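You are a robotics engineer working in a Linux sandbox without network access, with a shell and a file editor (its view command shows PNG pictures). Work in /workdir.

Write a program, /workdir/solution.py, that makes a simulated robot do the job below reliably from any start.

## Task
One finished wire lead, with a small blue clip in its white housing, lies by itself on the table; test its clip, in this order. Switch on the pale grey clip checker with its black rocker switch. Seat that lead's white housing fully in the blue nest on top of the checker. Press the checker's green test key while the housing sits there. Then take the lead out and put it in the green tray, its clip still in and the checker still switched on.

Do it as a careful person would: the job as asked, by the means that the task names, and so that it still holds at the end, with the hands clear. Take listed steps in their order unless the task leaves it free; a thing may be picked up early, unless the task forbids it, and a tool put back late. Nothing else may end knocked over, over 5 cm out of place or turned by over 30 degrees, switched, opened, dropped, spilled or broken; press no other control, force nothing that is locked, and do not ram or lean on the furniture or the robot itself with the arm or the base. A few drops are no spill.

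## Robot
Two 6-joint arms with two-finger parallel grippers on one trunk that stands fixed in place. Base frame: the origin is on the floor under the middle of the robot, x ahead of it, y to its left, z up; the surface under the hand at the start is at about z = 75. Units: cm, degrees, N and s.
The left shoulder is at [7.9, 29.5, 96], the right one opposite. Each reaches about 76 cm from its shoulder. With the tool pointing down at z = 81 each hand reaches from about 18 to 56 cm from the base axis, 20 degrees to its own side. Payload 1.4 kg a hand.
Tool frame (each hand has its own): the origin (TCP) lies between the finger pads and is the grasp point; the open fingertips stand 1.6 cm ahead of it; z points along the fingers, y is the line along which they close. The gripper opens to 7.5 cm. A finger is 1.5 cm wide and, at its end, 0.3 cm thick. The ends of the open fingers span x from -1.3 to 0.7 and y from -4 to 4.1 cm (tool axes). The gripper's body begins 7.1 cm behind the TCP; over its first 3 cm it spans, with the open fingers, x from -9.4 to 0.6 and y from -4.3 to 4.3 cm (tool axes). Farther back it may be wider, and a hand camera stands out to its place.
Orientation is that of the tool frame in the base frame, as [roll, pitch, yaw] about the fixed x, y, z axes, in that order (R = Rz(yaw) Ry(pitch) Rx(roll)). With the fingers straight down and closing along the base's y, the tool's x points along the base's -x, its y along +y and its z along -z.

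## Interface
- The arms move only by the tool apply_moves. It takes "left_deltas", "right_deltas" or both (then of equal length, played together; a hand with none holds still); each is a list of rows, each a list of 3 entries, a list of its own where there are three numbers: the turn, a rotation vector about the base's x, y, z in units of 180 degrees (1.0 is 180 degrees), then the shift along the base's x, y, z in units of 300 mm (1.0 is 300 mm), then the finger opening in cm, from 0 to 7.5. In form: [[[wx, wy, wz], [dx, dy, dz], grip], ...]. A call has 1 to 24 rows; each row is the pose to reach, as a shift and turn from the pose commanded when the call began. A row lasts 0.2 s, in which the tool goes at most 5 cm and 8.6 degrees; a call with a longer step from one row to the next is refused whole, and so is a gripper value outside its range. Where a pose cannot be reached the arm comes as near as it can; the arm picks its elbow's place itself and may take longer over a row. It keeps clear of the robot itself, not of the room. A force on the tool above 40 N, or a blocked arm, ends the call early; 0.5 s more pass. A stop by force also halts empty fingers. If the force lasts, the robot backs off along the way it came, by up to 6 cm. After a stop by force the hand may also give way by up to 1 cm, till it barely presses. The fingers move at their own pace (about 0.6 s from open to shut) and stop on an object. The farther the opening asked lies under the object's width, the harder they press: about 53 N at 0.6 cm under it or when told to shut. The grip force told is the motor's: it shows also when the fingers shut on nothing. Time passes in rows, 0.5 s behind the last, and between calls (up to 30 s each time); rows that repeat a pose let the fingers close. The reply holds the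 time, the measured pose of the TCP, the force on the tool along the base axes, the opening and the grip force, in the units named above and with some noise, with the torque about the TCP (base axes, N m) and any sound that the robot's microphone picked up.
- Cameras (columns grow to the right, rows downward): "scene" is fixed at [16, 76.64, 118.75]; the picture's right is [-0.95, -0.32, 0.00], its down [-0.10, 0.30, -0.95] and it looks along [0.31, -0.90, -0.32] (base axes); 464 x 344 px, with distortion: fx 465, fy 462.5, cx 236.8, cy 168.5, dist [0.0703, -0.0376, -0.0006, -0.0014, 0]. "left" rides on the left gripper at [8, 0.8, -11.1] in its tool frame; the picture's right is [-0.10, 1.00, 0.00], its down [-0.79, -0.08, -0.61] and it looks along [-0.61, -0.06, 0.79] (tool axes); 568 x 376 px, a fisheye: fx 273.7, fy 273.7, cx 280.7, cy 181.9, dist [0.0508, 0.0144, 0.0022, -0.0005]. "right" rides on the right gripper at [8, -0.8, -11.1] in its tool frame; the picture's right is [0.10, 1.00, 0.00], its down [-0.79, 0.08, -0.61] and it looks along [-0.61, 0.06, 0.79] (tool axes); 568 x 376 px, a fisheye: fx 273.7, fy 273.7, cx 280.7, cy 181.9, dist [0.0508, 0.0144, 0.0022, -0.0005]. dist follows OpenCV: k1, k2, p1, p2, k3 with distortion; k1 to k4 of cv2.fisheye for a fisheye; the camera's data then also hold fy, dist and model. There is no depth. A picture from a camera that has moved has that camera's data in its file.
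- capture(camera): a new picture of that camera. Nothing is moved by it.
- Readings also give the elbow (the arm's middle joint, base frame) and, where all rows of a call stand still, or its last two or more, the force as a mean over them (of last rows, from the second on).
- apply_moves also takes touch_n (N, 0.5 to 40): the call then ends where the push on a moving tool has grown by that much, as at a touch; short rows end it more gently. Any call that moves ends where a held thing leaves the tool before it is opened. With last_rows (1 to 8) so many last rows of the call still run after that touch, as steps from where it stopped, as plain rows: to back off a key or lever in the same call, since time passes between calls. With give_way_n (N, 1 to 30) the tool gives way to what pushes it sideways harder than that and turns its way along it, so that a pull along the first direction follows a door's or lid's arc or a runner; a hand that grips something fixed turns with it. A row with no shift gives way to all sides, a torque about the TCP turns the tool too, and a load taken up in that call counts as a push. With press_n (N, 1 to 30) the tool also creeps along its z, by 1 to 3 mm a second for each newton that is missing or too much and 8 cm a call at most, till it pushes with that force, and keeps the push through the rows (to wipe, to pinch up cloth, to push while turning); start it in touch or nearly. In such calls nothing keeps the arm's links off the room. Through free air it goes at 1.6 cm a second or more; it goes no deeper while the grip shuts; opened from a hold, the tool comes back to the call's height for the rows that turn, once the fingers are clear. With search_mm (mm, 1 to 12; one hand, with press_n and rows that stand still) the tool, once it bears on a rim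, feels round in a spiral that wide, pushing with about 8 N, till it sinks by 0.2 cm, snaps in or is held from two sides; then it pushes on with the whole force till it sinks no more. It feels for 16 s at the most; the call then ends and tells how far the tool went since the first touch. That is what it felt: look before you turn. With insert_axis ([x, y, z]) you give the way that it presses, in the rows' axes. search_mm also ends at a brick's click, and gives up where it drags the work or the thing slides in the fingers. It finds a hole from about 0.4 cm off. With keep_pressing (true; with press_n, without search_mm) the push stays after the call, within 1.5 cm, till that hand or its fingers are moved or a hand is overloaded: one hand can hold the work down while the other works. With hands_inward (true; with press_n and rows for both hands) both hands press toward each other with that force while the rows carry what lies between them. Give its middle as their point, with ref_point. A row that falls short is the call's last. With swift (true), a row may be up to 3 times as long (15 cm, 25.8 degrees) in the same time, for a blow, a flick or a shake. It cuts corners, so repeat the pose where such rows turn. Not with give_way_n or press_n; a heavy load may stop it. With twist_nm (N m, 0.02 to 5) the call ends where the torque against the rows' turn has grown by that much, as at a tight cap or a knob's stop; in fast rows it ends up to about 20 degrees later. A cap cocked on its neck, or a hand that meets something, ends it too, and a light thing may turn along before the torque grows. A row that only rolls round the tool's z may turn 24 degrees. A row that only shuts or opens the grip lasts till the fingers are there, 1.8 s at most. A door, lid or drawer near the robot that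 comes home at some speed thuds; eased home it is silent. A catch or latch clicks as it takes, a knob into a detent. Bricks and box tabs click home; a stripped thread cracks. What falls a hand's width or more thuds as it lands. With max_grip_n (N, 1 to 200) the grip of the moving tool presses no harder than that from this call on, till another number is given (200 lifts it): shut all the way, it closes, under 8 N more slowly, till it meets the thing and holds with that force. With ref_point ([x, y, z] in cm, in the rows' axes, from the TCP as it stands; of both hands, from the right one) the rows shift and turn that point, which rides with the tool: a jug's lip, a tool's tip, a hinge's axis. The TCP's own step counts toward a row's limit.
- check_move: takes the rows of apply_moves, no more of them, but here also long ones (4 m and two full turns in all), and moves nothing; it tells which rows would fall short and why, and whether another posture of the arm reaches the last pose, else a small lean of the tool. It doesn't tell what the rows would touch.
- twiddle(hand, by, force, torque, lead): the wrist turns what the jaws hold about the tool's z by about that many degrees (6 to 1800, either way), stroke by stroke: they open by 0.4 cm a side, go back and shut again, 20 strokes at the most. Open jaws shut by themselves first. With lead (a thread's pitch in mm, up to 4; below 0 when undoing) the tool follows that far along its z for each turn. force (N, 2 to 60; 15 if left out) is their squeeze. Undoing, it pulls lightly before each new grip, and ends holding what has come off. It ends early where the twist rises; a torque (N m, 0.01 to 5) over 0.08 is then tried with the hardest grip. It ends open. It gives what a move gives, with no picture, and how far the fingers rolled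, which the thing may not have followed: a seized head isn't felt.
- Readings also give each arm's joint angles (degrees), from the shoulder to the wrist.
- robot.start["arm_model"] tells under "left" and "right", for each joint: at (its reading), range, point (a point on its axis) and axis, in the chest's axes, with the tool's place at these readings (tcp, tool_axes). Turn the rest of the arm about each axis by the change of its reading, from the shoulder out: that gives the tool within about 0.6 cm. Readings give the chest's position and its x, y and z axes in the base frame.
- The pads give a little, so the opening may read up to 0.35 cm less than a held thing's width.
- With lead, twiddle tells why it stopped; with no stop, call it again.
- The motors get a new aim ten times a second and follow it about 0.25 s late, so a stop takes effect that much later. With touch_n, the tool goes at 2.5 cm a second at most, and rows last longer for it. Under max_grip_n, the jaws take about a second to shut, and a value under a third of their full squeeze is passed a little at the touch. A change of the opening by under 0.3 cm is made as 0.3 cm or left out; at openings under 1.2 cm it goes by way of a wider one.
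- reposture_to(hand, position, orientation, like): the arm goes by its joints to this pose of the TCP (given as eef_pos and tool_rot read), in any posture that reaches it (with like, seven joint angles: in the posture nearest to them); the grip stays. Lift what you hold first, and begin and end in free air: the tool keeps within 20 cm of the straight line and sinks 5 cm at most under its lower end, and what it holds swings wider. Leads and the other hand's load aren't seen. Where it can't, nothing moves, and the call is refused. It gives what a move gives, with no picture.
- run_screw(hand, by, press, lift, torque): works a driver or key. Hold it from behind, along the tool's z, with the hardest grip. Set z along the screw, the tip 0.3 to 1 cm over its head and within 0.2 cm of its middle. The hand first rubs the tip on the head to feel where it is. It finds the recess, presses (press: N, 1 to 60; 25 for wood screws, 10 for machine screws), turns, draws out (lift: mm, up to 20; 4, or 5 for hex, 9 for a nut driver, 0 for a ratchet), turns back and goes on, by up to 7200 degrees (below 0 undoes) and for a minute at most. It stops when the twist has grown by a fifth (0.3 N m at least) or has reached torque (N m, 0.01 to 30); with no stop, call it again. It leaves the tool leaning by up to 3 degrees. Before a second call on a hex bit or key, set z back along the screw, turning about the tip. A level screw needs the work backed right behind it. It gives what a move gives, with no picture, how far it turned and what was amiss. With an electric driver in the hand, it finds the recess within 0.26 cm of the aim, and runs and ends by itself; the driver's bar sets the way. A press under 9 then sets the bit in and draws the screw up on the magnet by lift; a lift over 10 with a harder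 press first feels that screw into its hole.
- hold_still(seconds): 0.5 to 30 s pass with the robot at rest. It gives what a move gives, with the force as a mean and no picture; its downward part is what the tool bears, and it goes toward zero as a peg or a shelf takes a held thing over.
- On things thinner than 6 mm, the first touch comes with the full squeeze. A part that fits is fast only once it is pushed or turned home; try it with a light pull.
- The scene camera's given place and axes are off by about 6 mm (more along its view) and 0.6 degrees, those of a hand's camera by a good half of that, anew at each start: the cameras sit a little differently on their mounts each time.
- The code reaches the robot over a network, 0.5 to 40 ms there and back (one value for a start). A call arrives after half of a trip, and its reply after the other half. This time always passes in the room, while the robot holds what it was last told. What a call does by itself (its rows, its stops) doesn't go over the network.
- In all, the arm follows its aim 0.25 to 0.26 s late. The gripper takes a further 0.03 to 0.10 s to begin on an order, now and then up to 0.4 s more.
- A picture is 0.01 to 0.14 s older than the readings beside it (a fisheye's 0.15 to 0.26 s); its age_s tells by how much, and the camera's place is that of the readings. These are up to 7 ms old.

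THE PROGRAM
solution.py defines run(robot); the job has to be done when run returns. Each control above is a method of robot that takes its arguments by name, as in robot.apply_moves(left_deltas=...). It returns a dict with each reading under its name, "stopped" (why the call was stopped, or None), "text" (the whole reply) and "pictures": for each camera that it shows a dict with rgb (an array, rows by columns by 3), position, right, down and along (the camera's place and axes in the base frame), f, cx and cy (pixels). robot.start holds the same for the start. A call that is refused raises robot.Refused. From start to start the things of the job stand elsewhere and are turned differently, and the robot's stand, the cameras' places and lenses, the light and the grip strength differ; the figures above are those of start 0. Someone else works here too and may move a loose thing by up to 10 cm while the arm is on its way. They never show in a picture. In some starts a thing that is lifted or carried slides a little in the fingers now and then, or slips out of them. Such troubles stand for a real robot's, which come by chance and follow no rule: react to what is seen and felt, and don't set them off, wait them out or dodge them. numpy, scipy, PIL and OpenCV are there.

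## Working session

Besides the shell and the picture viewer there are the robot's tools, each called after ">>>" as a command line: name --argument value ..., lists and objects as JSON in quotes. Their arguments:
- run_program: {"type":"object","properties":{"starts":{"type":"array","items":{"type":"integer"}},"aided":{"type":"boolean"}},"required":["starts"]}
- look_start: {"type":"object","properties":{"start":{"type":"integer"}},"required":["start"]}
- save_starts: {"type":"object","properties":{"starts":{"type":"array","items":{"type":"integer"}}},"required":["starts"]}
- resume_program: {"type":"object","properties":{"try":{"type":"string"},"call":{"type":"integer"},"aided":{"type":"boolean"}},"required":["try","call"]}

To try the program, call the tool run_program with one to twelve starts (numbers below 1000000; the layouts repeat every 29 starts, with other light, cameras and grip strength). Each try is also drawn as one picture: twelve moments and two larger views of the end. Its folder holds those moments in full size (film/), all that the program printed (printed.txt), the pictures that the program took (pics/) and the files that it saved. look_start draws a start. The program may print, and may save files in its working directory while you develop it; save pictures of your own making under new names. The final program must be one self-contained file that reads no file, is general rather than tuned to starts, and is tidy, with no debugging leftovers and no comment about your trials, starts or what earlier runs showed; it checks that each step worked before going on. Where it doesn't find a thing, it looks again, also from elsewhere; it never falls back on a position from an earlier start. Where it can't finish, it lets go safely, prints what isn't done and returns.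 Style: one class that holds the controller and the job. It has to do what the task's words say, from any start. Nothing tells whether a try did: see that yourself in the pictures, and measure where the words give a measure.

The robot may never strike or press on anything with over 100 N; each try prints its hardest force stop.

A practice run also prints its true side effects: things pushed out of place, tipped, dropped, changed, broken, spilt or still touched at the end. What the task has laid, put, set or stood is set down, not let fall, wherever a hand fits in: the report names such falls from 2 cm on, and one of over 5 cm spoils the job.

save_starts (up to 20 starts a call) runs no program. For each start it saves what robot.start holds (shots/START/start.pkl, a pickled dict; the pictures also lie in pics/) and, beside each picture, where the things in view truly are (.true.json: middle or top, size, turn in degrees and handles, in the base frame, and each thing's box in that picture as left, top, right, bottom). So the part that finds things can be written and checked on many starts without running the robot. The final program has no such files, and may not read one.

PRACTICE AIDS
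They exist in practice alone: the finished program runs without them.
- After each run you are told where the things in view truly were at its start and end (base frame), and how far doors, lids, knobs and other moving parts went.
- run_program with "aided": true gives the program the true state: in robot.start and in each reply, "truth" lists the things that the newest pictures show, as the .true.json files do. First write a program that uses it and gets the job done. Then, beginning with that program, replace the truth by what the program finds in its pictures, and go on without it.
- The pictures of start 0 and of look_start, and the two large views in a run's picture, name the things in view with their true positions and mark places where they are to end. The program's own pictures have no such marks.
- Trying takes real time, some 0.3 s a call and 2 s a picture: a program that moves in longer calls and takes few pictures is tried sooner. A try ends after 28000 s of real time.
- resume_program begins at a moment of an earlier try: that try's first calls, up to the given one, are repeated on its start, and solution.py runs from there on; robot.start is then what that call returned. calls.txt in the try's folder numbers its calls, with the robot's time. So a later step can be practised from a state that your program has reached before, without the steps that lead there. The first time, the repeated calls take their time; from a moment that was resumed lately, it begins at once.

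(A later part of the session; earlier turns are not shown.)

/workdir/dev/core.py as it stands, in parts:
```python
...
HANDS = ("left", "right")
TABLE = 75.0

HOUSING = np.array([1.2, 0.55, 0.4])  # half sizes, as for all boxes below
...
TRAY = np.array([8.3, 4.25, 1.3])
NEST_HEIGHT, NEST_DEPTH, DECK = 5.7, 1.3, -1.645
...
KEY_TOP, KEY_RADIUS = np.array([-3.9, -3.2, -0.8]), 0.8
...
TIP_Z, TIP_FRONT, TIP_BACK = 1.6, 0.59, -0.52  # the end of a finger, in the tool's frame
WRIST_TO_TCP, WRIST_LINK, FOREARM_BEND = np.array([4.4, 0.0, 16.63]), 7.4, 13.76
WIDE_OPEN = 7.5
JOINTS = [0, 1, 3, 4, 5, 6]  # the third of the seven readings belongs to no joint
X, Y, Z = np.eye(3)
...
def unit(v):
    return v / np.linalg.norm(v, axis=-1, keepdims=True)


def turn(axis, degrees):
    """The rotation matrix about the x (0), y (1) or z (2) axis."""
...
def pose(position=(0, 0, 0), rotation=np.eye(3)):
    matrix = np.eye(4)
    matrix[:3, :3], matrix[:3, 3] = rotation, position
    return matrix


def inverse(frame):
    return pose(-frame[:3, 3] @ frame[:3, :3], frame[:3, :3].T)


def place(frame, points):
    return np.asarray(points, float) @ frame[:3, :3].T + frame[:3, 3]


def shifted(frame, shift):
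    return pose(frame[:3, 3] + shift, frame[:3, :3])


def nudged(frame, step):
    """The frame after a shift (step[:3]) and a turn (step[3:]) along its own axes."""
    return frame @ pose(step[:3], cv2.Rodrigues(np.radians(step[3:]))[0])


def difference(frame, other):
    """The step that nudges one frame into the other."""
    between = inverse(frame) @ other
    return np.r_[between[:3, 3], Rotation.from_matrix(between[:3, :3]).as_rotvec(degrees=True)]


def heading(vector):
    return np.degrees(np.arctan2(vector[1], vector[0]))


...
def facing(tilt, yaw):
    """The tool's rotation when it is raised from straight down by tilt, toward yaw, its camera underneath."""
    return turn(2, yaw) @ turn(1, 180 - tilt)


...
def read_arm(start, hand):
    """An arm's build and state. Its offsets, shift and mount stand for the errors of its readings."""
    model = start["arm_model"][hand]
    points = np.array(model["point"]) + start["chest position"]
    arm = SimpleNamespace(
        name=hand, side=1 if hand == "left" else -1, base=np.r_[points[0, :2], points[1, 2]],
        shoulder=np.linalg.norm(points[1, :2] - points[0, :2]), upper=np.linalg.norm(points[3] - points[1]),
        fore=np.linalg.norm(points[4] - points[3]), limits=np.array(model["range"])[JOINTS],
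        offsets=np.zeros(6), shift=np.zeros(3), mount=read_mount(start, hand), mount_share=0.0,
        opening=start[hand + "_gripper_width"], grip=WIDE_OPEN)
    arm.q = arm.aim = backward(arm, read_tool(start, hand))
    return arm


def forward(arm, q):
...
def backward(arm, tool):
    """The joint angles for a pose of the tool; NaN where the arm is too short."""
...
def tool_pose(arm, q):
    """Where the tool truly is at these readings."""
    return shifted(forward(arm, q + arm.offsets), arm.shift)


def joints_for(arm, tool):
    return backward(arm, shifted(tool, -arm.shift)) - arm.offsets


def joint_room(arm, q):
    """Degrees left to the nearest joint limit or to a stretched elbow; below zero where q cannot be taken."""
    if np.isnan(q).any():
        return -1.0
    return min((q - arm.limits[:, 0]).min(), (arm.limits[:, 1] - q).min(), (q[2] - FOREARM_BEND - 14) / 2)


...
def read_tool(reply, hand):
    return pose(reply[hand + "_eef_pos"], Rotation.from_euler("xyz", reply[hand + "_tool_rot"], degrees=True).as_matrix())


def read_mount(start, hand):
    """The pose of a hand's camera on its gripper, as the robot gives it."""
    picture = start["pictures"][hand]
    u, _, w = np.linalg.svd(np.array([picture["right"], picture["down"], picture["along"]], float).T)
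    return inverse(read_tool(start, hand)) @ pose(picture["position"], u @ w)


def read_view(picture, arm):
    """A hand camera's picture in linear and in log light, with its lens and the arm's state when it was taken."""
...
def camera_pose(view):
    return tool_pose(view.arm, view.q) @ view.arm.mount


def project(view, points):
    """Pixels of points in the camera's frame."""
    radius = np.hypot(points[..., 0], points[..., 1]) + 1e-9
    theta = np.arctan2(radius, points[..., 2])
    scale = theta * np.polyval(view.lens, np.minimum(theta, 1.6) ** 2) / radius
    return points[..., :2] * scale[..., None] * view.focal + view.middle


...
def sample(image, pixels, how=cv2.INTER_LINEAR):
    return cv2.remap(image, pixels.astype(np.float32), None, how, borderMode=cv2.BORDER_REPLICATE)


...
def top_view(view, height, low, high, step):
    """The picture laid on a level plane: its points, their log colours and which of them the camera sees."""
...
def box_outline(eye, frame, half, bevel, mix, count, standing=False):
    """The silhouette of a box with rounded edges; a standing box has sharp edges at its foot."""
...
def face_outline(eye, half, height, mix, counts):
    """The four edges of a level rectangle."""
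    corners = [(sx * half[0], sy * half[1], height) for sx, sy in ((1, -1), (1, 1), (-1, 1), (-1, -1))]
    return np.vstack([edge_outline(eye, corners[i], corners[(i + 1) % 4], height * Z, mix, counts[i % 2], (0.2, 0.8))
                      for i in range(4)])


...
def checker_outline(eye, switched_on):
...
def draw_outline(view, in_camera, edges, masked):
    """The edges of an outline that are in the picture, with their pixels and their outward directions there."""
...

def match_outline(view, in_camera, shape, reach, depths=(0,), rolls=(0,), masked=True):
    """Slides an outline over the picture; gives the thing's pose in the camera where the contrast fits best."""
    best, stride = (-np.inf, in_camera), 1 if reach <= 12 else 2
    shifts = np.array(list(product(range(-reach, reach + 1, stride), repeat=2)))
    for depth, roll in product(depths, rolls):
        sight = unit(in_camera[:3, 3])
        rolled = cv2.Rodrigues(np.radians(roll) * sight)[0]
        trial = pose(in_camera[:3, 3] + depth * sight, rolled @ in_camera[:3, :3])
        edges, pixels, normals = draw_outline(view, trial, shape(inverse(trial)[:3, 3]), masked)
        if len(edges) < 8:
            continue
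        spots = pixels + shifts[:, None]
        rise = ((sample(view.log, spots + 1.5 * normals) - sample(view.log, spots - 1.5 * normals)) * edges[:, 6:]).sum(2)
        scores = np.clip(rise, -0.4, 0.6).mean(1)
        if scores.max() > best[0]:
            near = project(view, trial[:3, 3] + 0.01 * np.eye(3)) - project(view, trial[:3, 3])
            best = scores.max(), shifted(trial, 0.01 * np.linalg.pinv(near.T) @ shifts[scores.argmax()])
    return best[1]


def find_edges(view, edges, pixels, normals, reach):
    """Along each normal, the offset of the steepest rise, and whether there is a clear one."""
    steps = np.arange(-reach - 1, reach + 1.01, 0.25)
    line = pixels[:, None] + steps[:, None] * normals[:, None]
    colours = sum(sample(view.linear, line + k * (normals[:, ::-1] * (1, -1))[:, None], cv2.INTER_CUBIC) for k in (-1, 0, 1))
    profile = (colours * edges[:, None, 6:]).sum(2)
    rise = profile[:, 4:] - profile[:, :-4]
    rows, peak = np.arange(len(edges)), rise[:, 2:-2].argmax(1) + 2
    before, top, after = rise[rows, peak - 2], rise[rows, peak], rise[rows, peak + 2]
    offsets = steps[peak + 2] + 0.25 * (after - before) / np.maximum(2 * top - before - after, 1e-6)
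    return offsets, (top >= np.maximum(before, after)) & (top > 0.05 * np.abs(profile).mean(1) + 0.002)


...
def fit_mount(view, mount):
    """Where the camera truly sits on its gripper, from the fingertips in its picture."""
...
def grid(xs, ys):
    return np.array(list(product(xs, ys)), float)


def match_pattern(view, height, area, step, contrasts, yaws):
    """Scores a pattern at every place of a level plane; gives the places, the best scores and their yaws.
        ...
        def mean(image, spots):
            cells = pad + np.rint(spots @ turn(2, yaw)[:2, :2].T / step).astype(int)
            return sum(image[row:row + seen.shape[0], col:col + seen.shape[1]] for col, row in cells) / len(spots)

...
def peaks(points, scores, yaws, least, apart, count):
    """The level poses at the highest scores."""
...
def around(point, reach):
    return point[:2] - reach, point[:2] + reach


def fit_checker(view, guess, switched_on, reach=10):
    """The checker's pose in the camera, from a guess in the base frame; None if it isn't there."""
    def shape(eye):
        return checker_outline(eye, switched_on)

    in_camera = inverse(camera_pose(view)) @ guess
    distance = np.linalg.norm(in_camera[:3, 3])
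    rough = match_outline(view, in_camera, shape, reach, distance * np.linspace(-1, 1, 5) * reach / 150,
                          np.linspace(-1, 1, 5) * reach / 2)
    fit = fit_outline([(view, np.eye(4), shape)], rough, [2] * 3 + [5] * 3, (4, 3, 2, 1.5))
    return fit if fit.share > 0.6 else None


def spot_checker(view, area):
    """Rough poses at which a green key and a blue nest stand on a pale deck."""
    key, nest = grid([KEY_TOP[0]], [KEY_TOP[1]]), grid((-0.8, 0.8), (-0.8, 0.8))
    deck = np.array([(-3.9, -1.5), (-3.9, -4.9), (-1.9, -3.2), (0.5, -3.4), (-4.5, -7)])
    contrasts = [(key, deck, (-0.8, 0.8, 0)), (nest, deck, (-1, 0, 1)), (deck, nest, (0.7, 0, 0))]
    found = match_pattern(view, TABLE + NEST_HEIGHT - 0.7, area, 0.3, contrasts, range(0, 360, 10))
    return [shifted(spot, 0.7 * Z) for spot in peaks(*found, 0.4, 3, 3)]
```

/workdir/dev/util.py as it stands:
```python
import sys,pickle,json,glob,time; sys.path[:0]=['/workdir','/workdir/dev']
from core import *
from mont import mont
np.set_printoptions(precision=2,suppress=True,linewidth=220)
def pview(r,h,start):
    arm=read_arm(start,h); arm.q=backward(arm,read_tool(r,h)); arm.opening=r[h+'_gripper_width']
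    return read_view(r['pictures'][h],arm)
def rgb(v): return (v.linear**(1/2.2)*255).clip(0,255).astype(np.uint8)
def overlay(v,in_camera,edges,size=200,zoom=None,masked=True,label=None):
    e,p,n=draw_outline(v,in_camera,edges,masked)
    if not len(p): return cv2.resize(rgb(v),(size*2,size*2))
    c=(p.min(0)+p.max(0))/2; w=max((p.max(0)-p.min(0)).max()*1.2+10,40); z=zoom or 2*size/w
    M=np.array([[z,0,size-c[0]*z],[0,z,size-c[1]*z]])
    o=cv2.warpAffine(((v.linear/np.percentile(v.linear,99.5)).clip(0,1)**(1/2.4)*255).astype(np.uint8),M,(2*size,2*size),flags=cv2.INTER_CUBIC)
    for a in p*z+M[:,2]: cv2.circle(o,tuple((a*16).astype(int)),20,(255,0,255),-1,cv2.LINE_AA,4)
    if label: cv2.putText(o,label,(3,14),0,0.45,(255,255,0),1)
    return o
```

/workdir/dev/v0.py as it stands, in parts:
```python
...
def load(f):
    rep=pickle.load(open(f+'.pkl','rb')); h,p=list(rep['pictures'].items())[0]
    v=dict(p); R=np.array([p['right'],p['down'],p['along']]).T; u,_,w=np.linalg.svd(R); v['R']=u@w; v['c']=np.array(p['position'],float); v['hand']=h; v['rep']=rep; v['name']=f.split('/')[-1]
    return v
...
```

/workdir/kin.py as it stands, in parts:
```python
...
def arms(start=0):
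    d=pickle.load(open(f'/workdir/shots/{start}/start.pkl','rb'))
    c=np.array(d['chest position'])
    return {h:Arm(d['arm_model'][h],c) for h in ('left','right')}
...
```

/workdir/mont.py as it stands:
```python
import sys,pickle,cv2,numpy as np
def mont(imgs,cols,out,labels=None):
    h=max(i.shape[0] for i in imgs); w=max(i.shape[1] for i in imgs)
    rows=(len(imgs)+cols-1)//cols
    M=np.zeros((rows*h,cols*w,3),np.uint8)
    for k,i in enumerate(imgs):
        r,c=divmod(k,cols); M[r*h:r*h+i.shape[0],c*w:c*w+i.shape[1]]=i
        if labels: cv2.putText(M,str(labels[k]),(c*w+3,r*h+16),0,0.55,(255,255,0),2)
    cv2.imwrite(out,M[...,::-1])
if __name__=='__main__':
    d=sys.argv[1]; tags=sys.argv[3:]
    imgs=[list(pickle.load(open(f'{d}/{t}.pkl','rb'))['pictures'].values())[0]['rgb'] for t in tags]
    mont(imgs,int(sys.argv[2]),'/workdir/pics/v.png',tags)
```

View /workdir/pics/v.png

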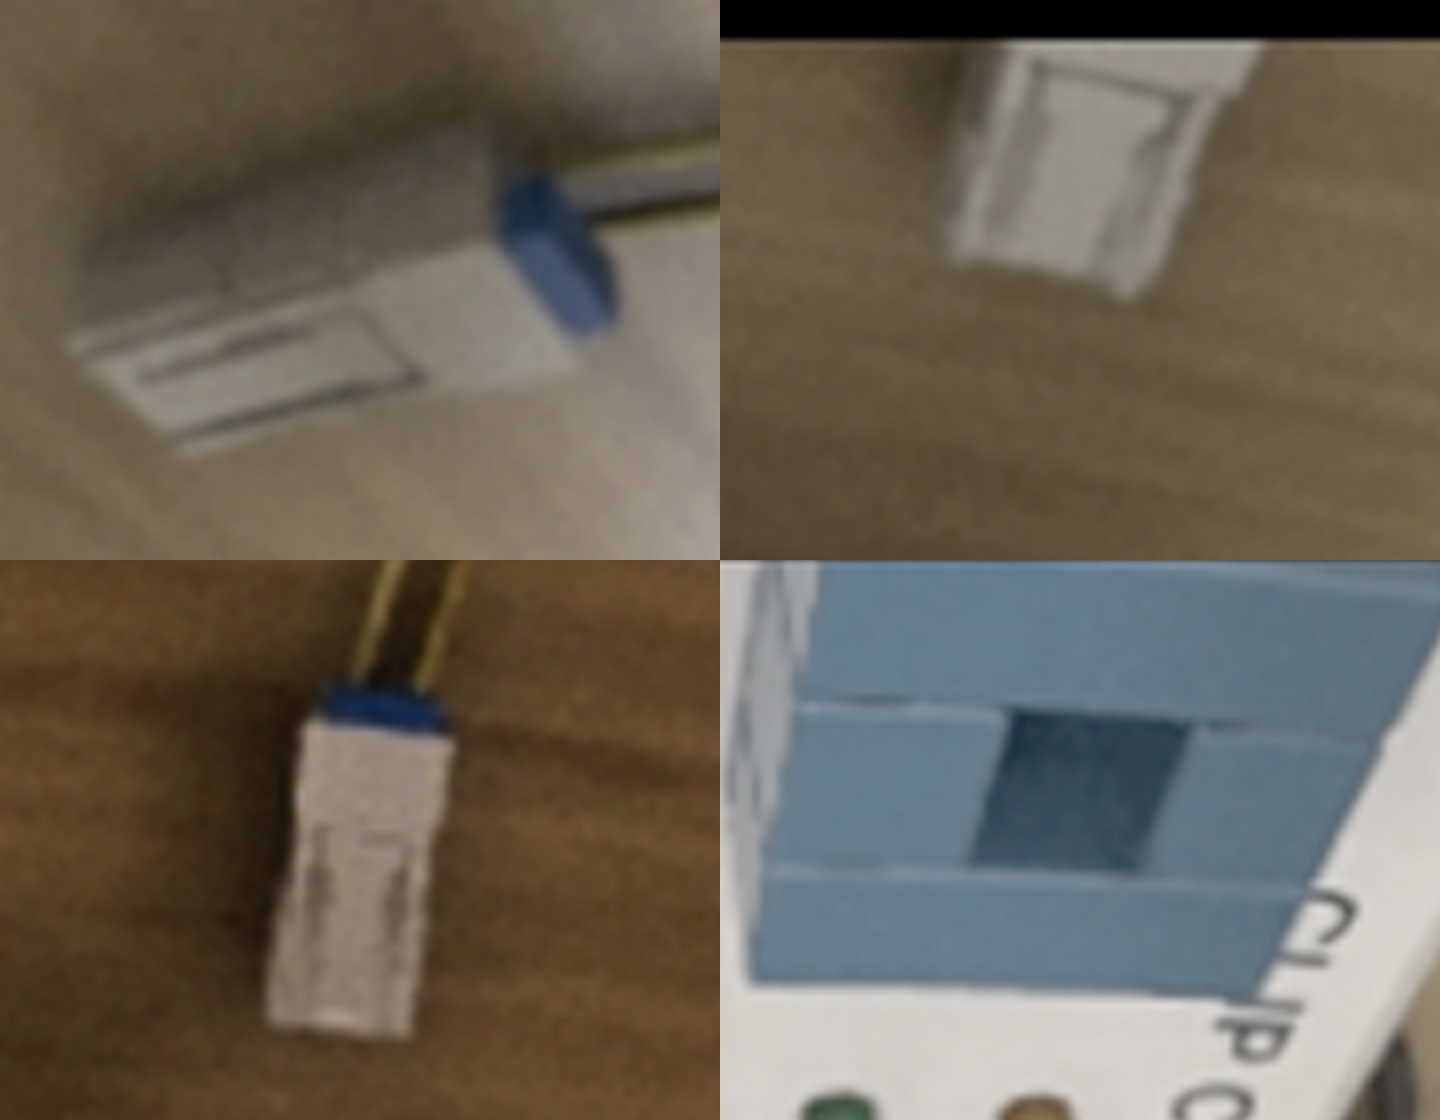

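```bash
cd /workdir
cat > dev/t_reach.py <<'E'
from util import *
d=pickle.load(open('/workdir/shots/17/start.pkl','rb')); A={h:read_arm(d,h) for h in HANDS}
def nose_grip(t):
    R=facing(t,0); return pose(np.array([0.2+0.65*np.tan(np.radians(t)),0,-0.4])-R@[TIP_FRONT,0,TIP_Z],R)
def rear_grip(phi):
    s,c=np.sin(np.radians(phi)),np.cos(np.radians(phi)); x=np.array([s,0,-c]); z=np.array([c,0,s]); R=np.c_[x,np.cross(z,x),z]
    return pose(np.array([-0.25,0,0.25])-R@[TIP_FRONT,0,TIP_Z],R)
seat=pose((0,0,-0.1),turn(1,90))
print(seat@rear_grip(55),facing(55,0))
for x in (34.2,39.2,44.2):
  for y in (-3,-8,-13):
    N=pose((x+23.5,y+7.7,80.7)); L=pose((x,y,75.4))
    print(x,y,*[(h,[int(joint_room(A[h],backward(A[h],N@seat@rear_grip(p)))) for p in (40,45,50,55,60,65)],[int(joint_room(A[h],backward(A[h],L@nose_grip(t)))) for t in (0,10,20,30,40)]) for h in HANDS])
for holder,giver in (HANDS,HANDS[::-1]):
  for t,phi in ((0,45),(0,55),(10,55),(20,55),(30,60)):
    res=[]
    for x,z,yaw,pit,rol in product((32,38,44),(88,94),range(-40,41,20),range(-30,91,15),range(0,360,15)):
        H=pose((x,0,z),turn(2,yaw)@turn(1,pit)@turn(0,rol))
        qa,qb=backward(A[giver],H@nose_grip(t)),backward(A[holder],H@rear_grip(phi))
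        res.append((min(joint_room(A[giver],qa),joint_room(A[holder],qb)),x,z,yaw,pit,rol,qa,qb))
    res.sort(key=lambda r:-r[0]); print(holder,t,phi); [print('  ',np.round(r[:6]),r[6].round(),r[7].round()) for r in res[:3]]
E
cd dev && python3 t_reach.py
```

```text
[[-0.57  0.    0.82 -0.72]
 [ 0.    1.    0.    0.  ]
 [-0.82  0.   -0.57  1.55]
 [ 0.    0.    0.    1.  ]] [[-0.57  0.    0.82]
 [ 0.    1.    0.  ]
 [-0.82  0.   -0.57]]
34.2 -3 ('left', [21, 26, 29, 32, 35, 37], [21, 28, 33, 37, 41]) ('right', [4, 11, 16, 20, 24, 26], [30, 35, 40, 45, 48])
34.2 -8 ('left', [14, 19, 23, 27, 29, 32], [12, 19, 25, 30, 34]) ('right', [15, 20, 24, 27, 30, 33], [35, 40, 45, 46, 38])
34.2 -13 ('left', [1, 10, 15, 19, 23, 25], [-1, 6, 15, 21, 25]) ('right', [22, 26, 30, 33, 35, 38], [39, 44, 47, 37, 29])
39.2 -3 ('left', [9, 16, 20, 24, 27, 30], [11, 20, 27, 33, 37]) ('right', [-1, -1, 2, 10, 14, 18], [21, 29, 35, 40, 44])
39.2 -8 ('left', [-1, 6, 13, 18, 21, 24], [-1, 10, 19, 25, 30]) ('right', [-1, 8, 14, 19, 22, 25], [27, 34, 40, 45, 47])
39.2 -13 ('left', [-1, -1, -1, 8, 13, 17], [-1, -1, 5, 15, 21]) ('right', [10, 16, 21, 25, 28, 31], [31, 38, 44, 48, 38])
44.2 -3 ('left', [-1, -1, 7, 13, 18, 21], [-1, 10, 20, 27, 32]) ('right', [-1, -1, -1, -1, -1, 5], [10, 20, 28, 34, 39])
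44.2 -8 ('left', [-1, -1, -1, 3, 10, 14], [-1, -1, 9, 18, 25]) ('right', [-1, -1, -1, 5, 11, 15], [17, 26, 33, 39, 44])
44.2 -13 ('left', [-1, -1, -1, -1, -1, 3], [-1, -1, -1, 5, 15]) ('right', [-1, -4, 8, 14, 19, 22], [22, 30, 37, 43, 48])
left 0 45
   [ 24.  44.  94. -40.  45.  45.] [ 17.  31. 103.  12.  37.  94.] [ 26.  15. 137. -50.  46. -38.]
   [ 24.  38.  94. -20.  45.  60.] [ 18.  29. 116.  -1.  26.  89.] [ 40.   0. 149. -44.  72. -44.]
   [ 24.  44.  94. -40.  45.  30.] [18. 43. 76. 52. 38. 75.] [ 29.  17. 142. -64.  58. -23.]
left 0 55
   [ 24.  38.  94. -40.  60.  30.] [19. 37. 96. 42. 26. 79.] [ 33.   5. 149. -54.  59. -20.]
   [ 23.  44.  94. -20.  45.  60.] [16. 39. 97. 11. 25. 84.] [ 29.  16. 141. -58.  54. -43.]
   [ 22.  38.  94. -20.  45.  60.] [ 18.  29. 116.  -1.  26.  89.] [ 35.   7. 153. -62.  60. -42.]
left 10 55
   [ 30.  44.  94. -20.  45.  60.] [ 17.  32. 103.   9.  35.  87.] [ 29.  16. 141. -58.  54. -43.]
   [ 26.  38.  94. -20.  60.  45.] [19. 37. 92. 46. 30. 71.] [ 39.   1. 149. -47.  73. -25.]
   [ 26.  38.  94. -40.  60.  30.] [20. 32. 98. 41. 36. 84.] [ 33.   5. 149. -54.  59. -20.]
left 20 55
   [ 31.  38.  88. -40.  75.  30.] [ 19.  41. 101.  34.  33.  87.] [ 33.  11. 142. -38.  60. -21.]
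   [ 31.  38.  94. -40.  75.  30.] [19. 34. 97. 44. 33. 87.] [ 33.   1. 136. -21.  60. -21.]
   [30. 44. 94.  0. 45. 75.] [ 17.  34. 103.   4.  32.  84.] [ 36.  10. 139. -43.  72. -50.]
left 30 60
   [ 32.  38.  94. -20.  75.  45.] [21. 34. 91. 51. 40. 82.] [ 36.  -1. 141. -29.  67. -19.]
   [31. 32. 94. 20. 75. 75.] [23. 33. 98. 54. 33. 67.] [ 53. -11. 144. -18.  95. -14.]
   [31. 44. 94.  0. 45. 75.] [ 18.  28. 109.   2.  43.  87.] [ 34.  12. 141. -50.  66. -49.]
right 0 45
   [ 24.  44.  94.  40.  45. 315.] [ 17.  31. 103.  12.  37.  94.] [ 26.  15. 137. -50.  46. -38.]
   [ 24.  38.  94.  20.  45. 300.] [ 19.  29. 116.  -2.  26.  89.] [ 40.   0. 149. -44.  72. -44.]
   [ 24.  44.  94.  40.  45. 330.] [18. 43. 76. 52. 38. 75.] [ 29.  17. 142. -64.  58. -23.]
right 0 55
   [ 24.  38.  94.  40.  60. 330.] [19. 37. 96. 42. 26. 79.] [ 33.   5. 149. -54.  59. -20.]
   [ 23.  44.  94.  20.  45. 300.] [16. 39. 97. 11. 25. 84.] [ 29.  16. 141. -58.  54. -43.]
   [ 22.  38.  94.  20.  45. 300.] [ 19.  29. 116.  -2.  26.  89.] [ 35.   7. 153. -62.  60. -42.]
right 10 55
   [ 30.  44.  94.  20.  45. 300.] [ 17.  32. 103.   9.  35.  87.] [ 29.  16. 141. -58.  54. -43.]
   [ 26.  38.  94.  20.  60. 315.] [19. 37. 92. 46. 30. 71.] [ 39.   1. 149. -47.  73. -25.]
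   [ 26.  38.  94.  40.  60. 330.] [20. 32. 98. 41. 36. 84.] [ 33.   5. 149. -54.  59. -20.]
right 20 55
   [ 31.  38.  88.  40.  75. 330.] [ 19.  41. 101.  34.  33.  87.] [ 33.  11. 142. -38.  60. -21.]
   [ 31.  38.  94.  40.  75. 330.] [19. 34. 97. 44. 33. 87.] [ 33.   1. 136. -21.  60. -21.]
   [ 30.  44.  94.   0.  45. 285.] [ 17.  34. 103.   4.  32.  84.] [ 36.  10. 139. -43.  72. -50.]
right 30 60
   [ 32.  38.  94.  20.  75. 315.] [21. 34. 91. 51. 40. 82.] [ 36.  -1. 141. -29.  67. -19.]
   [ 31.  32.  94. -20.  75. 285.] [23. 33. 98. 53. 33. 67.] [ 53. -11. 144. -18.  95. -14.]
   [ 31.  44.  94.   0.  45. 285.] [ 18.  28. 109.   2.  43.  87.] [ 34.  12. 141. -50.  66. -49.]
```

```bash
cd /workdir && python3 - <<'E'
s=open('dev/core.py').read()
a=s.index('def match_outline'); b=s.index('def find_edges')
s=s[:a]+'''def match_outline(view, guess, shape, reach, depths=(0,), yaws=(0,), masked=True):
    """Slides an outline over the picture; gives the thing's pose in the camera where the contrast fits best."""
    best, stride = (-np.inf, guess), 1 if reach <= 12 else 2
    shifts = np.array(list(product(range(-reach, reach + 1, stride), repeat=2)))
    for depth, yaw in product(depths, yaws):
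        trial = shifted(guess, depth * unit(guess[:3, 3])) @ pose(rotation=turn(2, yaw))
        edges, pixels, normals = draw_outline(view, trial, shape(inverse(trial)[:3, 3]), masked)
        if len(edges) < 8:
            continue
        spots = pixels + shifts[:, None]
        rise = ((sample(view.log, spots + 1.5 * normals) - sample(view.log, spots - 1.5 * normals)) * edges[:, 6:]).sum(2)
        scores = np.clip(rise, -0.4, 0.6).mean(1)
        if scores.max() > best[0]:
            near = project(view, trial[:3, 3] + 0.01 * np.eye(3)) - project(view, trial[:3, 3])
            best = scores.max(), shifted(trial, 0.01 * np.linalg.pinv(near.T) @ shifts[scores.argmax()])
    return best[1]


'''+s[b:]
a=s.index('def fit_checker'); b=s.index('def spot_checker')
s=s[:a]+'''def fit_checker(view, guess, switched_on, rough):
    """The checker's pose in the camera, from a rough or a close guess in the base frame; None if it isn't there."""
    def shape(eye):
        return checker_outline(eye, switched_on)

    start = inverse(camera_pose(view)) @ guess
    depths = np.linalg.norm(start[:3, 3]) * np.array((-0.08, -0.04, 0, 0.04, 0.08) if rough else (-0.02, 0, 0.02))
    start = match_outline(view, start, shape, 18 if rough else 10, depths, range(-20, 21, 5) if rough else (0,))
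    fit = fit_outline([(view, np.eye(4), shape)], start, [2] * 3 + [5] * 3, (4, 3, 2, 1.5))
    return fit if fit.share > 0.6 else None


'''+s[b:]
s=s.replace('''def joint_room(arm, q):''','''def jacobian(arm, q, point=(0, 0, 0)):
    """Shift of a point of the tool and turn of the tool, along the base's axes, for a degree of each joint."""
    tool = forward(arm, q) @ pose(point)
    steps = np.array([difference(tool, forward(arm, q + 0.01 * joint) @ pose(point)) for joint in np.eye(6)]) / 0.01
    return np.kron(np.eye(2), tool[:3, :3]) @ steps.T


def read_joints(arm, reply):
    """The joint angles, which are read to a tenth of a degree, made finer by the reading of the tool's place."""
    q = np.array(reply[arm.name + "_joint angles"])[JOINTS]
    slopes = jacobian(arm, q)[:3]
    miss = reply[arm.name + "_eef_pos"] - forward(arm, q)[:3, 3]
    return q + slopes.T @ np.linalg.solve(slopes @ slopes.T + 0.2 * np.eye(3), miss)


def joint_room(arm, q):''')
s=s.replace("arm.q = arm.aim = backward(arm, read_tool(start, hand))","arm.q = arm.aim = read_joints(arm, start)")
s=s.replace('''def joint_room(arm, q):''','''def lowest(tool):
    return place(tool, HULL)[:, 2].min()


def joint_room(arm, q):''')
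s=s.replace("WIDE_OPEN = 7.5\n","""HULL = np.array([(x, y, z) for x, z in ((0.6, 1.6), (0.6, -7.1), (-9.4, -7.1)) for y in (-4.4, 4.4)]
                + [(9.5, 0, -10), (9.5, 0, -12.3)])  # corners of the open gripper and of its camera
WIDE_OPEN = 7.5
PLAY = np.array([0.18, 0.7, 0.35, 0.4, 0.33, 0.25])  # the least by which friction holds each joint short of its aim
""")
s+='''

def spot_housings(view, area, height):
    """Rough poses of white housings that lie by themselves; their noses may point either way."""
    body = grid((-0.7, 0, 0.7), [0])
    beside = [grid((-0.7, 0, 0.7), [y]) for y in (-1.3, 1.3)] + [grid([x], (-0.4, 0.4)) for x in (-2.1, 2.1)]
    contrasts = [(body, side, (0, 0, 1)) for side in beside] + [(body, np.vstack(beside[:2]), (-1, 0.5, 1))]
    points, scores, yaws = match_pattern(view, height, area, 0.15, contrasts, range(0, 180, 10))
    _, colours, seen = top_view(view, height, *area, 0.15)
    blue, tint = colours[..., 2], colours[..., 2] - colours[..., 0]
    for spot in peaks(points, scores, yaws, 0.4, 2, 6):
        distance = np.linalg.norm(points - spot[:3, 3], axis=2)
        own = distance < 0.4
        white = seen & (blue > blue[own].mean() - 0.5) & (abs(tint - tint[own].mean()) < 0.3)
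        if white[(distance > 2.2) & (distance < 4)].mean() < 0.03:
            yield spot


def top_face(eye):
    return face_outline(eye, HOUSING, HOUSING[2], (-0.2, -0.4, -0.4), (6, 12))


def fit_lying_housing(view, guess):
    """The pose of a housing that lies near the guess, its nose away from the blue clip; None if there is none."""
    to_camera = inverse(camera_pose(view))
    start = match_outline(view, to_camera @ guess, top_face, 8, yaws=range(-20, 21, 5))
    start = camera_pose(view) @ start
    start[2, 3] = guess[2, 3]
    fit = fit_outline([(view, to_camera, top_face)], start, [1, 1, 0.1, 0.5, 0.5, 15], (3, 2, 1.5))
    ends = [sample(view.log, project(view, place(to_camera @ fit.pose, [[(x, y, 0.3) for y in (-0.2, 0, 0.2)]])))[0]
            @ (-1, 0, 1) for x in (-1.35, 1.35)]
    clip = ends[0].mean() - ends[1].mean()
    if fit.share < 0.6 or abs(clip) < 0.3:
        return None
    return pose(fit.pose[:3, 3], turn(2, heading(fit.pose[:3, 0]) + (0 if clip > 0 else 180)))


def tray_outline(eye):
    return box_outline(eye, np.eye(4), TRAY, 0.1, (1, -1, 0), 12)


def find_tray(view, area):
    """The pose of the green tray's middle; None if it isn't wholly in view."""
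    long, short = (-6, -2, 2, 6), (-2.5, 0, 2.5)
    walls = [(grid([7.2 * side], short), grid([10 * side], short), (-1, 1, 0)) for side in (-1, 1)]
    walls += [(grid(long, [3.2 * side]), grid(long, [6 * side]), (-1, 1, 0)) for side in (-1, 1)]
    to_camera = inverse(camera_pose(view))
    for spot in peaks(*match_pattern(view, TABLE + TRAY[2], area, 0.3, walls, range(0, 180, 4)), 0.5, 5, 2):
        start = camera_pose(view) @ match_outline(view, to_camera @ spot, tray_outline, 10, yaws=range(-8, 9, 2))
        start[2, 3] = spot[2, 3]
        fit = fit_outline([(view, to_camera, tray_outline)], start, [2, 2, 0.1, 0.3, 0.3, 10], (6, 4, 3))
        if fit.share > 0.25:
            return pose(fit.pose[:3, 3], turn(2, heading(fit.pose[:3, 0])))
    return None


# ---------------------------------------------------------------- grips, as poses of the tool on the housing

def grip_at(corner, rotation):
    """The tool's pose with the front corner of its fingertips at a point."""
    return pose(corner - rotation @ (TIP_FRONT, 0, TIP_Z), rotation)


def nose_grip(tilt):
    """On the nose half, from the latch's side."""
    return grip_at((0.2 + 0.65 * np.tan(np.radians(tilt)), 0, -HOUSING[2]), facing(tilt, 0))


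def rear_grip(tilt):
    """On the rear end, from the side opposite the latch; with the nose down the tool is raised by tilt."""
    return grip_at((-0.3, 0, 0.25), turn(1, -90) @ facing(tilt, 0))


def viewpoint(arm, target, distance, slant, yaw, roll=0):
    """The tool's pose from which its camera sees a point clear of the fingers; slant counts from straight down."""
    sight = facing(slant, yaw) @ turn(2, roll)
    rotation = sight @ turn(1, 17)
    return pose(target - distance * sight[:, 2] - rotation @ arm.mount[:3, 3], rotation)
'''
open('dev/core.py','w').write(s)
E
cat > dev/job.py <<'E'


# ---------------------------------------------------------------- the job

class ClipTest:
    """Drives the two arms and does the job."""

    def __init__(self, robot):
        self.robot = robot
        self.arms = [read_arm(robot.start, hand) for hand in HANDS]
        self.checker, self.switched_on, self.sightings = None, False, []
        self.tray, self.housing = None, None
        for arm in self.arms:
            self.learn_mount(read_view(robot.start["pictures"][arm.name], arm))

    # ------------------------------------------------------------ controller

    def tool(self, arm):
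        return tool_pose(arm, arm.q)

    def other(self, arm):
        return self.arms[arm is self.arms[0]]

    def send(self, arm, aims, **options):
        """Plays joint aims, one a row."""
        for first in range(0, len(aims), 24):
            start, part = forward(arm, arm.aim), aims[first:first + 24]
            rows = [[(Rotation.from_matrix(tool[:3, :3] @ start[:3, :3].T).as_rotvec() / np.pi).tolist(),
                     ((tool[:3, 3] - start[:3, 3]) / 30).tolist(), arm.grip] for tool in (forward(arm, q) for q in part)]
            reply = self.robot.apply_moves(**{arm.name + "_deltas": rows}, **options)
            for each in self.arms:
                each.q, each.opening = read_joints(each, reply), reply[each.name + "_gripper_width"]
            arm.aim = arm.q if reply["stopped"] else part[-1]
            if reply["stopped"]:
                return False
        return True

    def follow(self, arm, goals, hold=1):
        """Takes the joints through goals; each aim leads its goal by the friction that holds the joint back."""
        aims, last, lead = [], arm.q, arm.aim - arm.q
        for goal in goals:
            way = np.sign(goal - last) * (abs(goal - last) > 0.04)
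            lead = np.where(way != 0, way * np.clip(way * lead, PLAY, 4 * PLAY), lead)
            last = np.where(way != 0, goal, last)
            aims.append(last + lead)
        return self.send(arm, aims + aims[-1:] * hold)

    def reach(self, arm, tool):
        q = joints_for(arm, tool)
        if joint_room(arm, q) < 1:
            raise RuntimeError(f"the {arm.name} arm cannot reach")
        return q

    def slide(self, arm, tool, step=1.5):
        """Moves the tool along a straight line."""
        start = self.tool(arm)
        way = difference(start, tool)
        count = int(max(np.linalg.norm(way[:3]), np.linalg.norm(way[3:]) / 3) / step) + 1
        return self.follow(arm, [self.reach(arm, nudged(start, way * (k + 1) / count)) for k in range(count)])

    def route(self, arm, start, end, splits=2):
        """Joint goals from one free pose to another, by a way that doesn't sag toward the table."""
        path = start + np.linspace(0, 1, 41)[:, None] * (end - start)
        tools = [tool_pose(arm, q) for q in path]
        heights = np.array([lowest(tool) for tool in tools])
        sag = min(heights[0], heights[-1], TABLE + 12) - heights.min()
        if sag > 1 and splits:
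            via = joints_for(arm, shifted(tools[heights.argmin()], (sag + 2) * Z))
            if joint_room(arm, via) > 1:
                return self.route(arm, start, via, splits - 1) + self.route(arm, via, end, splits - 1)
        steps = np.array([difference(a, b) for a, b in zip(tools, tools[1:])])
        count = int(40 * max(np.linalg.norm(steps[:, :3], axis=1).max() / 2.4, np.linalg.norm(steps[:, 3:], axis=1).max() / 4.4)) + 1
        even = np.arange(1, count + 1) / count
        return list(start + (even / 2 + (1 - np.cos(np.pi * even)) / 4)[:, None] * (end - start))

    def travel(self, arm, tool):
        return self.follow(arm, self.route(arm, arm.q, self.reach(arm, tool)))

    def settle(self, arm, tool, within=0.1, tries=8):
        """Works the joints through their friction until the fingertips are at their place."""
        goal = self.reach(arm, tool)
        for _ in range(tries):
            miss = difference(self.tool(arm) @ pose(TIP_Z * Z), tool @ pose(TIP_Z * Z))
            if np.linalg.norm(miss[:3]) < within and np.linalg.norm(miss[3:]) < 0.7:
                return True
            self.follow(arm, [goal])
        return False

    def set_grip(self, arm, opening):
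        arm.grip = opening
        self.send(arm, [arm.aim] * 3)

    def park(self, arm):
        self.travel(arm, pose(arm.base + (22, 2 * arm.side, 2), facing(0, 0)))

    def look(self, arm):
        view = read_view(self.robot.capture(camera=arm.name)["pictures"][arm.name], arm)
        self.learn_mount(view)
        return view

    # ------------------------------------------------------------ finding things

    def learn_mount(self, view):
        arm = view.arm
        if arm.mount_share < 0.85 and view.opening > 6:
            mount, share = fit_mount(view, arm.mount)
            if share > max(arm.mount_share, 0.5):
                arm.mount, arm.mount_share = mount, share

    def sight_checker(self, view, rough):
        """Looks for the checker where it was last, then all over the picture."""
        fit = None if self.checker is None else fit_checker(view, self.checker, self.switched_on, rough)
        for spot in [] if fit else spot_checker(view, TABLE_AREA):
            fit = fit or fit_checker(view, spot, self.switched_on, True)
        if fit:
            self.checker = camera_pose(view) @ fit.pose
        return fit

    def bearing(self, arm, point):
        return heading(point - arm.base)

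    def search(self, arm, find, places):
        """Looks at one place after another until find gives something."""
        for point in places:
            point = np.array([*point[:2], TABLE])
            for slant in (20, 35, 50):
                tool = viewpoint(arm, point, 34, slant, self.bearing(arm, point) / 2)
                if joint_room(arm, joints_for(arm, tool)) > 8:
                    self.travel(arm, tool)
                    found = find(self.look(arm))
                    if found is not None:
                        return found
                    break
        return None

    def calibrate(self, arm, count=5):
        """Sees the checker from postures that differ widely and finds the errors of the arm's readings."""
        target = place(self.checker, KEY_TOP / 2)
        tools = [viewpoint(arm, target, distance, slant, self.bearing(arm, target) + yaw, roll)
                 for distance, slant, yaw, roll in product((22, 30, 40), (30, 45, 60), (-35, 0, 35), (-60, 0, 60))]
        postures = [joints_for(arm, tool) for tool in tools if lowest(tool) > TABLE + 11
                    and place(inverse(self.checker) @ tool, HULL)[:, 0].max() < 3]
        postures = np.array([q for q in postures if joint_room(arm, q) > 10])
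        taken = [view.q for view, _ in self.sightings if view.arm is arm] or [postures.mean(0)]
        for _ in range(2 * count):
            if sum(view.arm is arm for view, _ in self.sightings) >= count:
                return
            q = postures[np.linalg.norm(postures[:, None] - taken, axis=2).min(1).argmax()]
            taken.append(q)
            self.travel(arm, tool_pose(arm, q))
            view = self.look(arm)
            fit = self.sight_checker(view, True)
            if fit:
                self.sightings.append((view, fit))
                self.solve_calibration()

    def solve_calibration(self):
        spread = np.r_[np.tile([2, 2, 2, 2, 2, 4, 0.5, 0.5, 0.5], 2)]

        def misses(values):
            for arm, own in zip(self.arms, values[:18].reshape(2, 9)):
                arm.offsets, arm.shift = own[:6], own[6:]
            self.checker = pose((*values[18:20], TABLE + NEST_HEIGHT), turn(2, values[20]))
            return np.concatenate([values[:18] / spread] + [
                difference(self.checker, camera_pose(view) @ fit.pose) / np.sqrt(np.diag(fit.covariance) + np.repeat((0.01, 0.06), 3))
                for view, fit in self.sightings])

        start = np.r_[np.zeros(18), self.checker[:2, 3], heading(self.checker[:3, 0])]
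        return misses(least_squares(misses, start, loss="soft_l1", f_scale=2).x)

    def survey(self):
        for arm in self.arms:
            self.park(arm)
        for arm in self.arms:
            if self.checker is None:
                self.search(arm, lambda view: self.sight_checker(view, True), SEARCH_PLACES)
            self.calibrate(arm)
            self.park(arm)

    def sight_housing(self, view, near=None):
        area = TABLE_AREA if near is None else around(near, 14)
        spots = list(spot_housings(view, area, TABLE + 0.6))
        if near is not None:
            spots.sort(key=lambda spot: np.linalg.norm(spot[:3, 3] - near))
        for spot in spots:
            housing = fit_lying_housing(view, shifted(spot, -0.2 * Z))
            if housing is not None:
                return housing
        return None
E
sed -i 's/^TABLE = 75.0$/TABLE = 75.0\nTABLE_AREA = np.array([15, -40]), np.array([80, 40])\nSEARCH_PLACES = [(x, y) for x in (60, 42) for y in (0, 18, -18)]/' dev/core.py
cat > dev/tail.py <<'E'


# ================================================================ dev only
import sys, pickle, time, traceback, os
np.set_printoptions(precision=2, suppress=True, linewidth=220)
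class Tee:
    def __init__(s): s.f = open('log.txt', 'w')
    def write(s, t): s.f.write(t); s.f.flush()
    def flush(s): pass
class Rec:
    """records all calls"""
    def __init__(s, robot):
        s.r = robot; s.start = robot.start; s.Refused = robot.Refused; s.n = 0; s.npic = 0; s.f = open('rec.pkl', 'wb'); s.truth = {}; s.last = dict(robot.start)
        s.keep('start', {}, robot.start)
    def keep(s, name, kw, rep):
        d = dict(rep); d.pop('arm_model', None) if name != 'start' else 0
        d['pictures'] = {k: {**p, 'rgb': cv2.imencode('.png', np.asarray(p['rgb']))[1]} for k, p in rep.get('pictures', {}).items()}
        pickle.dump((name, kw, d), s.f); s.f.flush(); s.last.update(rep)
        for t in rep.get('truth') or []: s.truth[t['name']] = t
    def __getattr__(s, name):
        def call(**kw):
            rep = getattr(s.r, name)(**kw); s.n += 1; s.keep(name, kw, rep)
            if rep.get('stopped'): print('STOPPED', s.n, rep['text'])
            return rep
        return call
FITS = []
def _overlay(v, in_camera, edges, masked, label, size=150):
    e, p, n = draw_outline(v, in_camera, edges, masked)
    if not len(p): p = v.middle[None]
    c = (p.min(0) + p.max(0)) / 2; w = max((p.max(0) - p.min(0)).max() * 1.2 + 25, 60); z = 2 * size / w
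    M = np.array([[z, 0, size - c[0] * z], [0, z, size - c[1] * z]])
    o = cv2.warpAffine(((v.linear / np.percentile(v.linear, 99.7)).clip(0, 1) ** (1 / 2.4) * 255).astype(np.uint8), M, (2 * size, 2 * size), flags=cv2.INTER_CUBIC)
    for a in p * z + M[:, 2]: cv2.circle(o, tuple((a * 16).astype(int)), 16, (255, 0, 255), -1, cv2.LINE_AA, 4)
    cv2.putText(o, label, (3, 14), 0, 0.45, (255, 255, 0), 1)
    return o
_fit_outline = fit_outline
def fit_outline(sights, guess, spread, reaches, prior=None, masked=True):
    fit = _fit_outline(sights, guess, spread, reaches, prior, masked)
    for v, to_camera, shape in sights:
        ic = to_camera @ fit.pose
        os.makedirs('fits', exist_ok=True)
        cv2.imwrite(f'fits/{len(FITS):03d}.png', _overlay(v, ic, shape(inverse(ic)[:3, 3]), masked, f'{len(FITS)} c{getattr(v, "call", 0)} {v.arm.name[0]} {fit.share:.2f}')[..., ::-1]); FITS.append(1)
    return fit
def P(T): return f'{T[:3, 3]} {Rotation.from_matrix(T[:3, :3]).as_euler("xyz", degrees=True).round(1)}'
class Dev(ClipTest):
    def log(s, *a): print(f'[{s.robot.n} {s.robot.last["clock"]:.0f}s f{len(FITS)}]', *a)
    def look(s, arm):
        v = super().look(arm); v.call = s.robot.n; return v
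    def true(s, name):
        t = s.robot.truth.get(name); return t and (t.get('centre', t.get('top')), t.get('yaw'), t.get('tilt'), t.get('now'))
    def save(s, tag):
        st = {k: v for k, v in vars(s).items() if k not in ('robot', 'sightings')}
        pickle.dump(st, open(f'state_{tag}.pkl', 'wb')); s.log('SAVED', tag)
    @classmethod
    def load(cls, robot, path):
        s = cls.__new__(cls); vars(s).update(pickle.load(open(path, 'rb'))); s.robot = robot; s.sightings = []; return s
def run(robot):
    out = sys.stdout; sys.stdout = Tee(); t = time.time()
    try: experiment(Rec(robot))
    except Exception:
        traceback.print_exc(file=sys.stdout); print(traceback.format_exc()[-400:], file=out)
    print('real time', round(time.time() - t)); sys.stdout = out
E
cat > build.py <<'E'
import sys
parts=['dev/core.py','dev/job.py']+(['dev/tail.py',sys.argv[1]] if len(sys.argv)>1 else ['dev/end.py'])
open('/workdir/solution.py','w').write(''.join(open('/workdir/'+p).read() for p in parts))
compile(open('/workdir/solution.py').read(),'s','exec')
E
cat > dev/replay.py <<'E'
"""replays a recorded run offline with the present solution.py: python3 dev/replay.py runs/X"""
import sys,pickle,os,cv2,numpy as np
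def records(d):
    f=open(d+'/rec.pkl','rb'); out=[]
    while True:
        try: n,kw,r=pickle.load(f)
        except EOFError: return out
        for p in r['pictures'].values(): p['rgb']=cv2.imdecode(p['rgb'],1)
        out.append((n,kw,r))
class Fake:
    class Refused(Exception): pass
    def __init__(s,d): s.recs=records(d); s.start=s.recs[0][2]; s.i=0
    def __getattr__(s,name):
        def call(**kw):
            s.i+=1; n,k,r=s.recs[s.i]
            assert n==name,(s.i,n,name)
            return r
        return call
if __name__=='__main__':
    r=Fake(os.path.abspath(sys.argv[1])); os.system('rm -rf /tmp/rp; mkdir -p /tmp/rp'); os.chdir('/tmp/rp'); sys.path.insert(0,'/workdir'); import solution; solution.run(r); print(open('log.txt').read())
E
cat > fits.py <<'E'
import sys,glob,cv2
from mont import mont
d=sys.argv[1]; fs=sorted(glob.glob(d+'/fits/*.png'))
sel=[]
for a in sys.argv[3:]:
    lo,_,hi=a.partition(':'); sel+=fs[int(lo or 0):int(hi) if hi else None] if _ else [fs[int(lo)]]
mont([cv2.imread(f)[...,::-1] for f in sel or fs],int(sys.argv[2]),'/workdir/pics/v.png')
E
cat > dev/e1.py <<'E'
def experiment(robot):
    j = Dev(robot); L, R = j.arms
    j.survey()
    j.log('checker', P(j.checker), j.true('checker nest'))
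    print(j.solve_calibration()[18:].reshape(-1, 6))
    for a in j.arms: print(a.name, a.offsets, a.shift, a.mount[:3, 3], a.mount_share)
    j.tray = j.search(L, lambda v: find_tray(v, TABLE_AREA), [(52, 15), (62, 15), (42, 15)]); j.log('tray', j.tray is not None and P(j.tray), j.true('pass tray'))
    j.park(L)
    H = j.search(R, j.sight_housing, [(40, -5), (40, 10)]); j.log('housing', P(H), j.true('finished wire lead'))
    j.housing = H; j.save('survey')
    j.set_grip(R, 3)
    for up in (6, 2.5, 1.2):
        T = shifted(H @ nose_grip(10), up * Z)
        (j.travel if up == 6 else j.slide)(R, T)
        goal = j.reach(R, T)
        for k in range(6):
            j.log(up, 'err', j.tool(R)[:3, 3] - T[:3, 3], 'dq', R.q - goal, 'lead', R.aim - R.q)
            j.follow(R, [goal])
        H = fit_lying_housing(j.look(R), H); j.log('housing', P(H))
    T = H @ nose_grip(10)
    j.slide(R, T, 0.4); j.settle(R, T); j.log('down', j.tool(R)[:3, 3] - T[:3, 3], robot.last['right_ft_force'])
    j.look(R)
    j.set_grip(R, 0); j.log('grip', R.opening, j.tool(R)[:3, 3] - T[:3, 3]); j.look(R)
    j.slide(R, shifted(T, 10 * Z)); j.look(R); j.log('up', R.opening, j.true('finished wire lead'))
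    j.save('picked')
E
python3 build.py dev/e1.py && cat > dev/dry.py <<'E'
"""kinematic dry run up to the first failure; pictures are the start's"""
import sys,pickle,os,numpy as np
sys.path.insert(0,'/workdir'); os.system('rm -rf /tmp/rp; mkdir -p /tmp/rp'); os.chdir('/tmp/rp')
import solution as S
from scipy.spatial.transform import Rotation as Rot
class Dry:
    class Refused(Exception): pass
    def __init__(s,st):
        s.start=st; s.arm={h:S.read_arm(st,h) for h in S.HANDS}; s.T={h:S.forward(s.arm[h],s.arm[h].q) for h in S.HANDS}; s.rep={k:v for k,v in st.items() if k!='pictures'}
    def apply_moves(s,**kw):
        for h in S.HANDS:
            T0=prev=s.T[h]
            for w,d,g in kw.get(h+'_deltas',[]):
                T=S.pose(T0[:3,3]+np.array(d)*30,Rot.from_rotvec(np.array(w)*np.pi).as_matrix()@T0[:3,:3]); e=S.difference(prev,T); prev=T
                assert np.linalg.norm(e[:3])<5 and np.linalg.norm(e[3:])<8.6,e
                s.T[h]=T; s.rep[h+'_gripper_width']=g; s.rep['clock']+=.2
            q=S.backward(s.arm[h],s.T[h]); s.rep[h+'_joint angles']=list(np.insert(q,2,0)); s.rep[h+'_eef_pos']=list(s.T[h][:3,3])
        return dict(s.rep,stopped=None,pictures={})
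    def capture(s,camera): return dict(stopped=None,pictures={camera:s.start['pictures'][camera]})
if __name__=='__main__':
    S.run(Dry(pickle.load(open('/workdir/shots/17/start.pkl','rb')))); print(open('log.txt').read())
E
python3 dev/dry.py
```

```text
tion.py", line 736, in survey
    self.calibrate(arm)
    ~~~~~~~~~~~~~~^^^^^
  File "/workdir/solution.py", line 697, in calibrate
    target = place(self.checker, KEY_TOP / 2)
  File "/workdir/solution.py", line 66, in place
    return np.asarray(points, float) @ frame[:3, :3].T + frame[:3, 3]
                                       ~~~~~^^^^^^^^
TypeError: 'NoneType' object is not subscriptable

Traceback (most recent call last):
  File "/workdir/solution.py", line 807, in run
    try: experiment(Rec(robot))
         ~~~~~~~~~~^^^^^^^^^^^^
  File "/workdir/solution.py", line 813, in experiment
    j.survey()
    ~~~~~~~~^^
  File "/workdir/solution.py", line 736, in survey
    self.calibrate(arm)
    ~~~~~~~~~~~~~~^^^^^
  File "/workdir/solution.py", line 697, in calibrate
    target = place(self.checker, KEY_TOP / 2)
  File "/workdir/solution.py", line 66, in place
    return np.asarray(points, float) @ frame[:3, :3].T + frame[:3, 3]
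                                       ~~~~~^^^^^^^^
TypeError: 'NoneType' object is not subscriptable
real time 8
```

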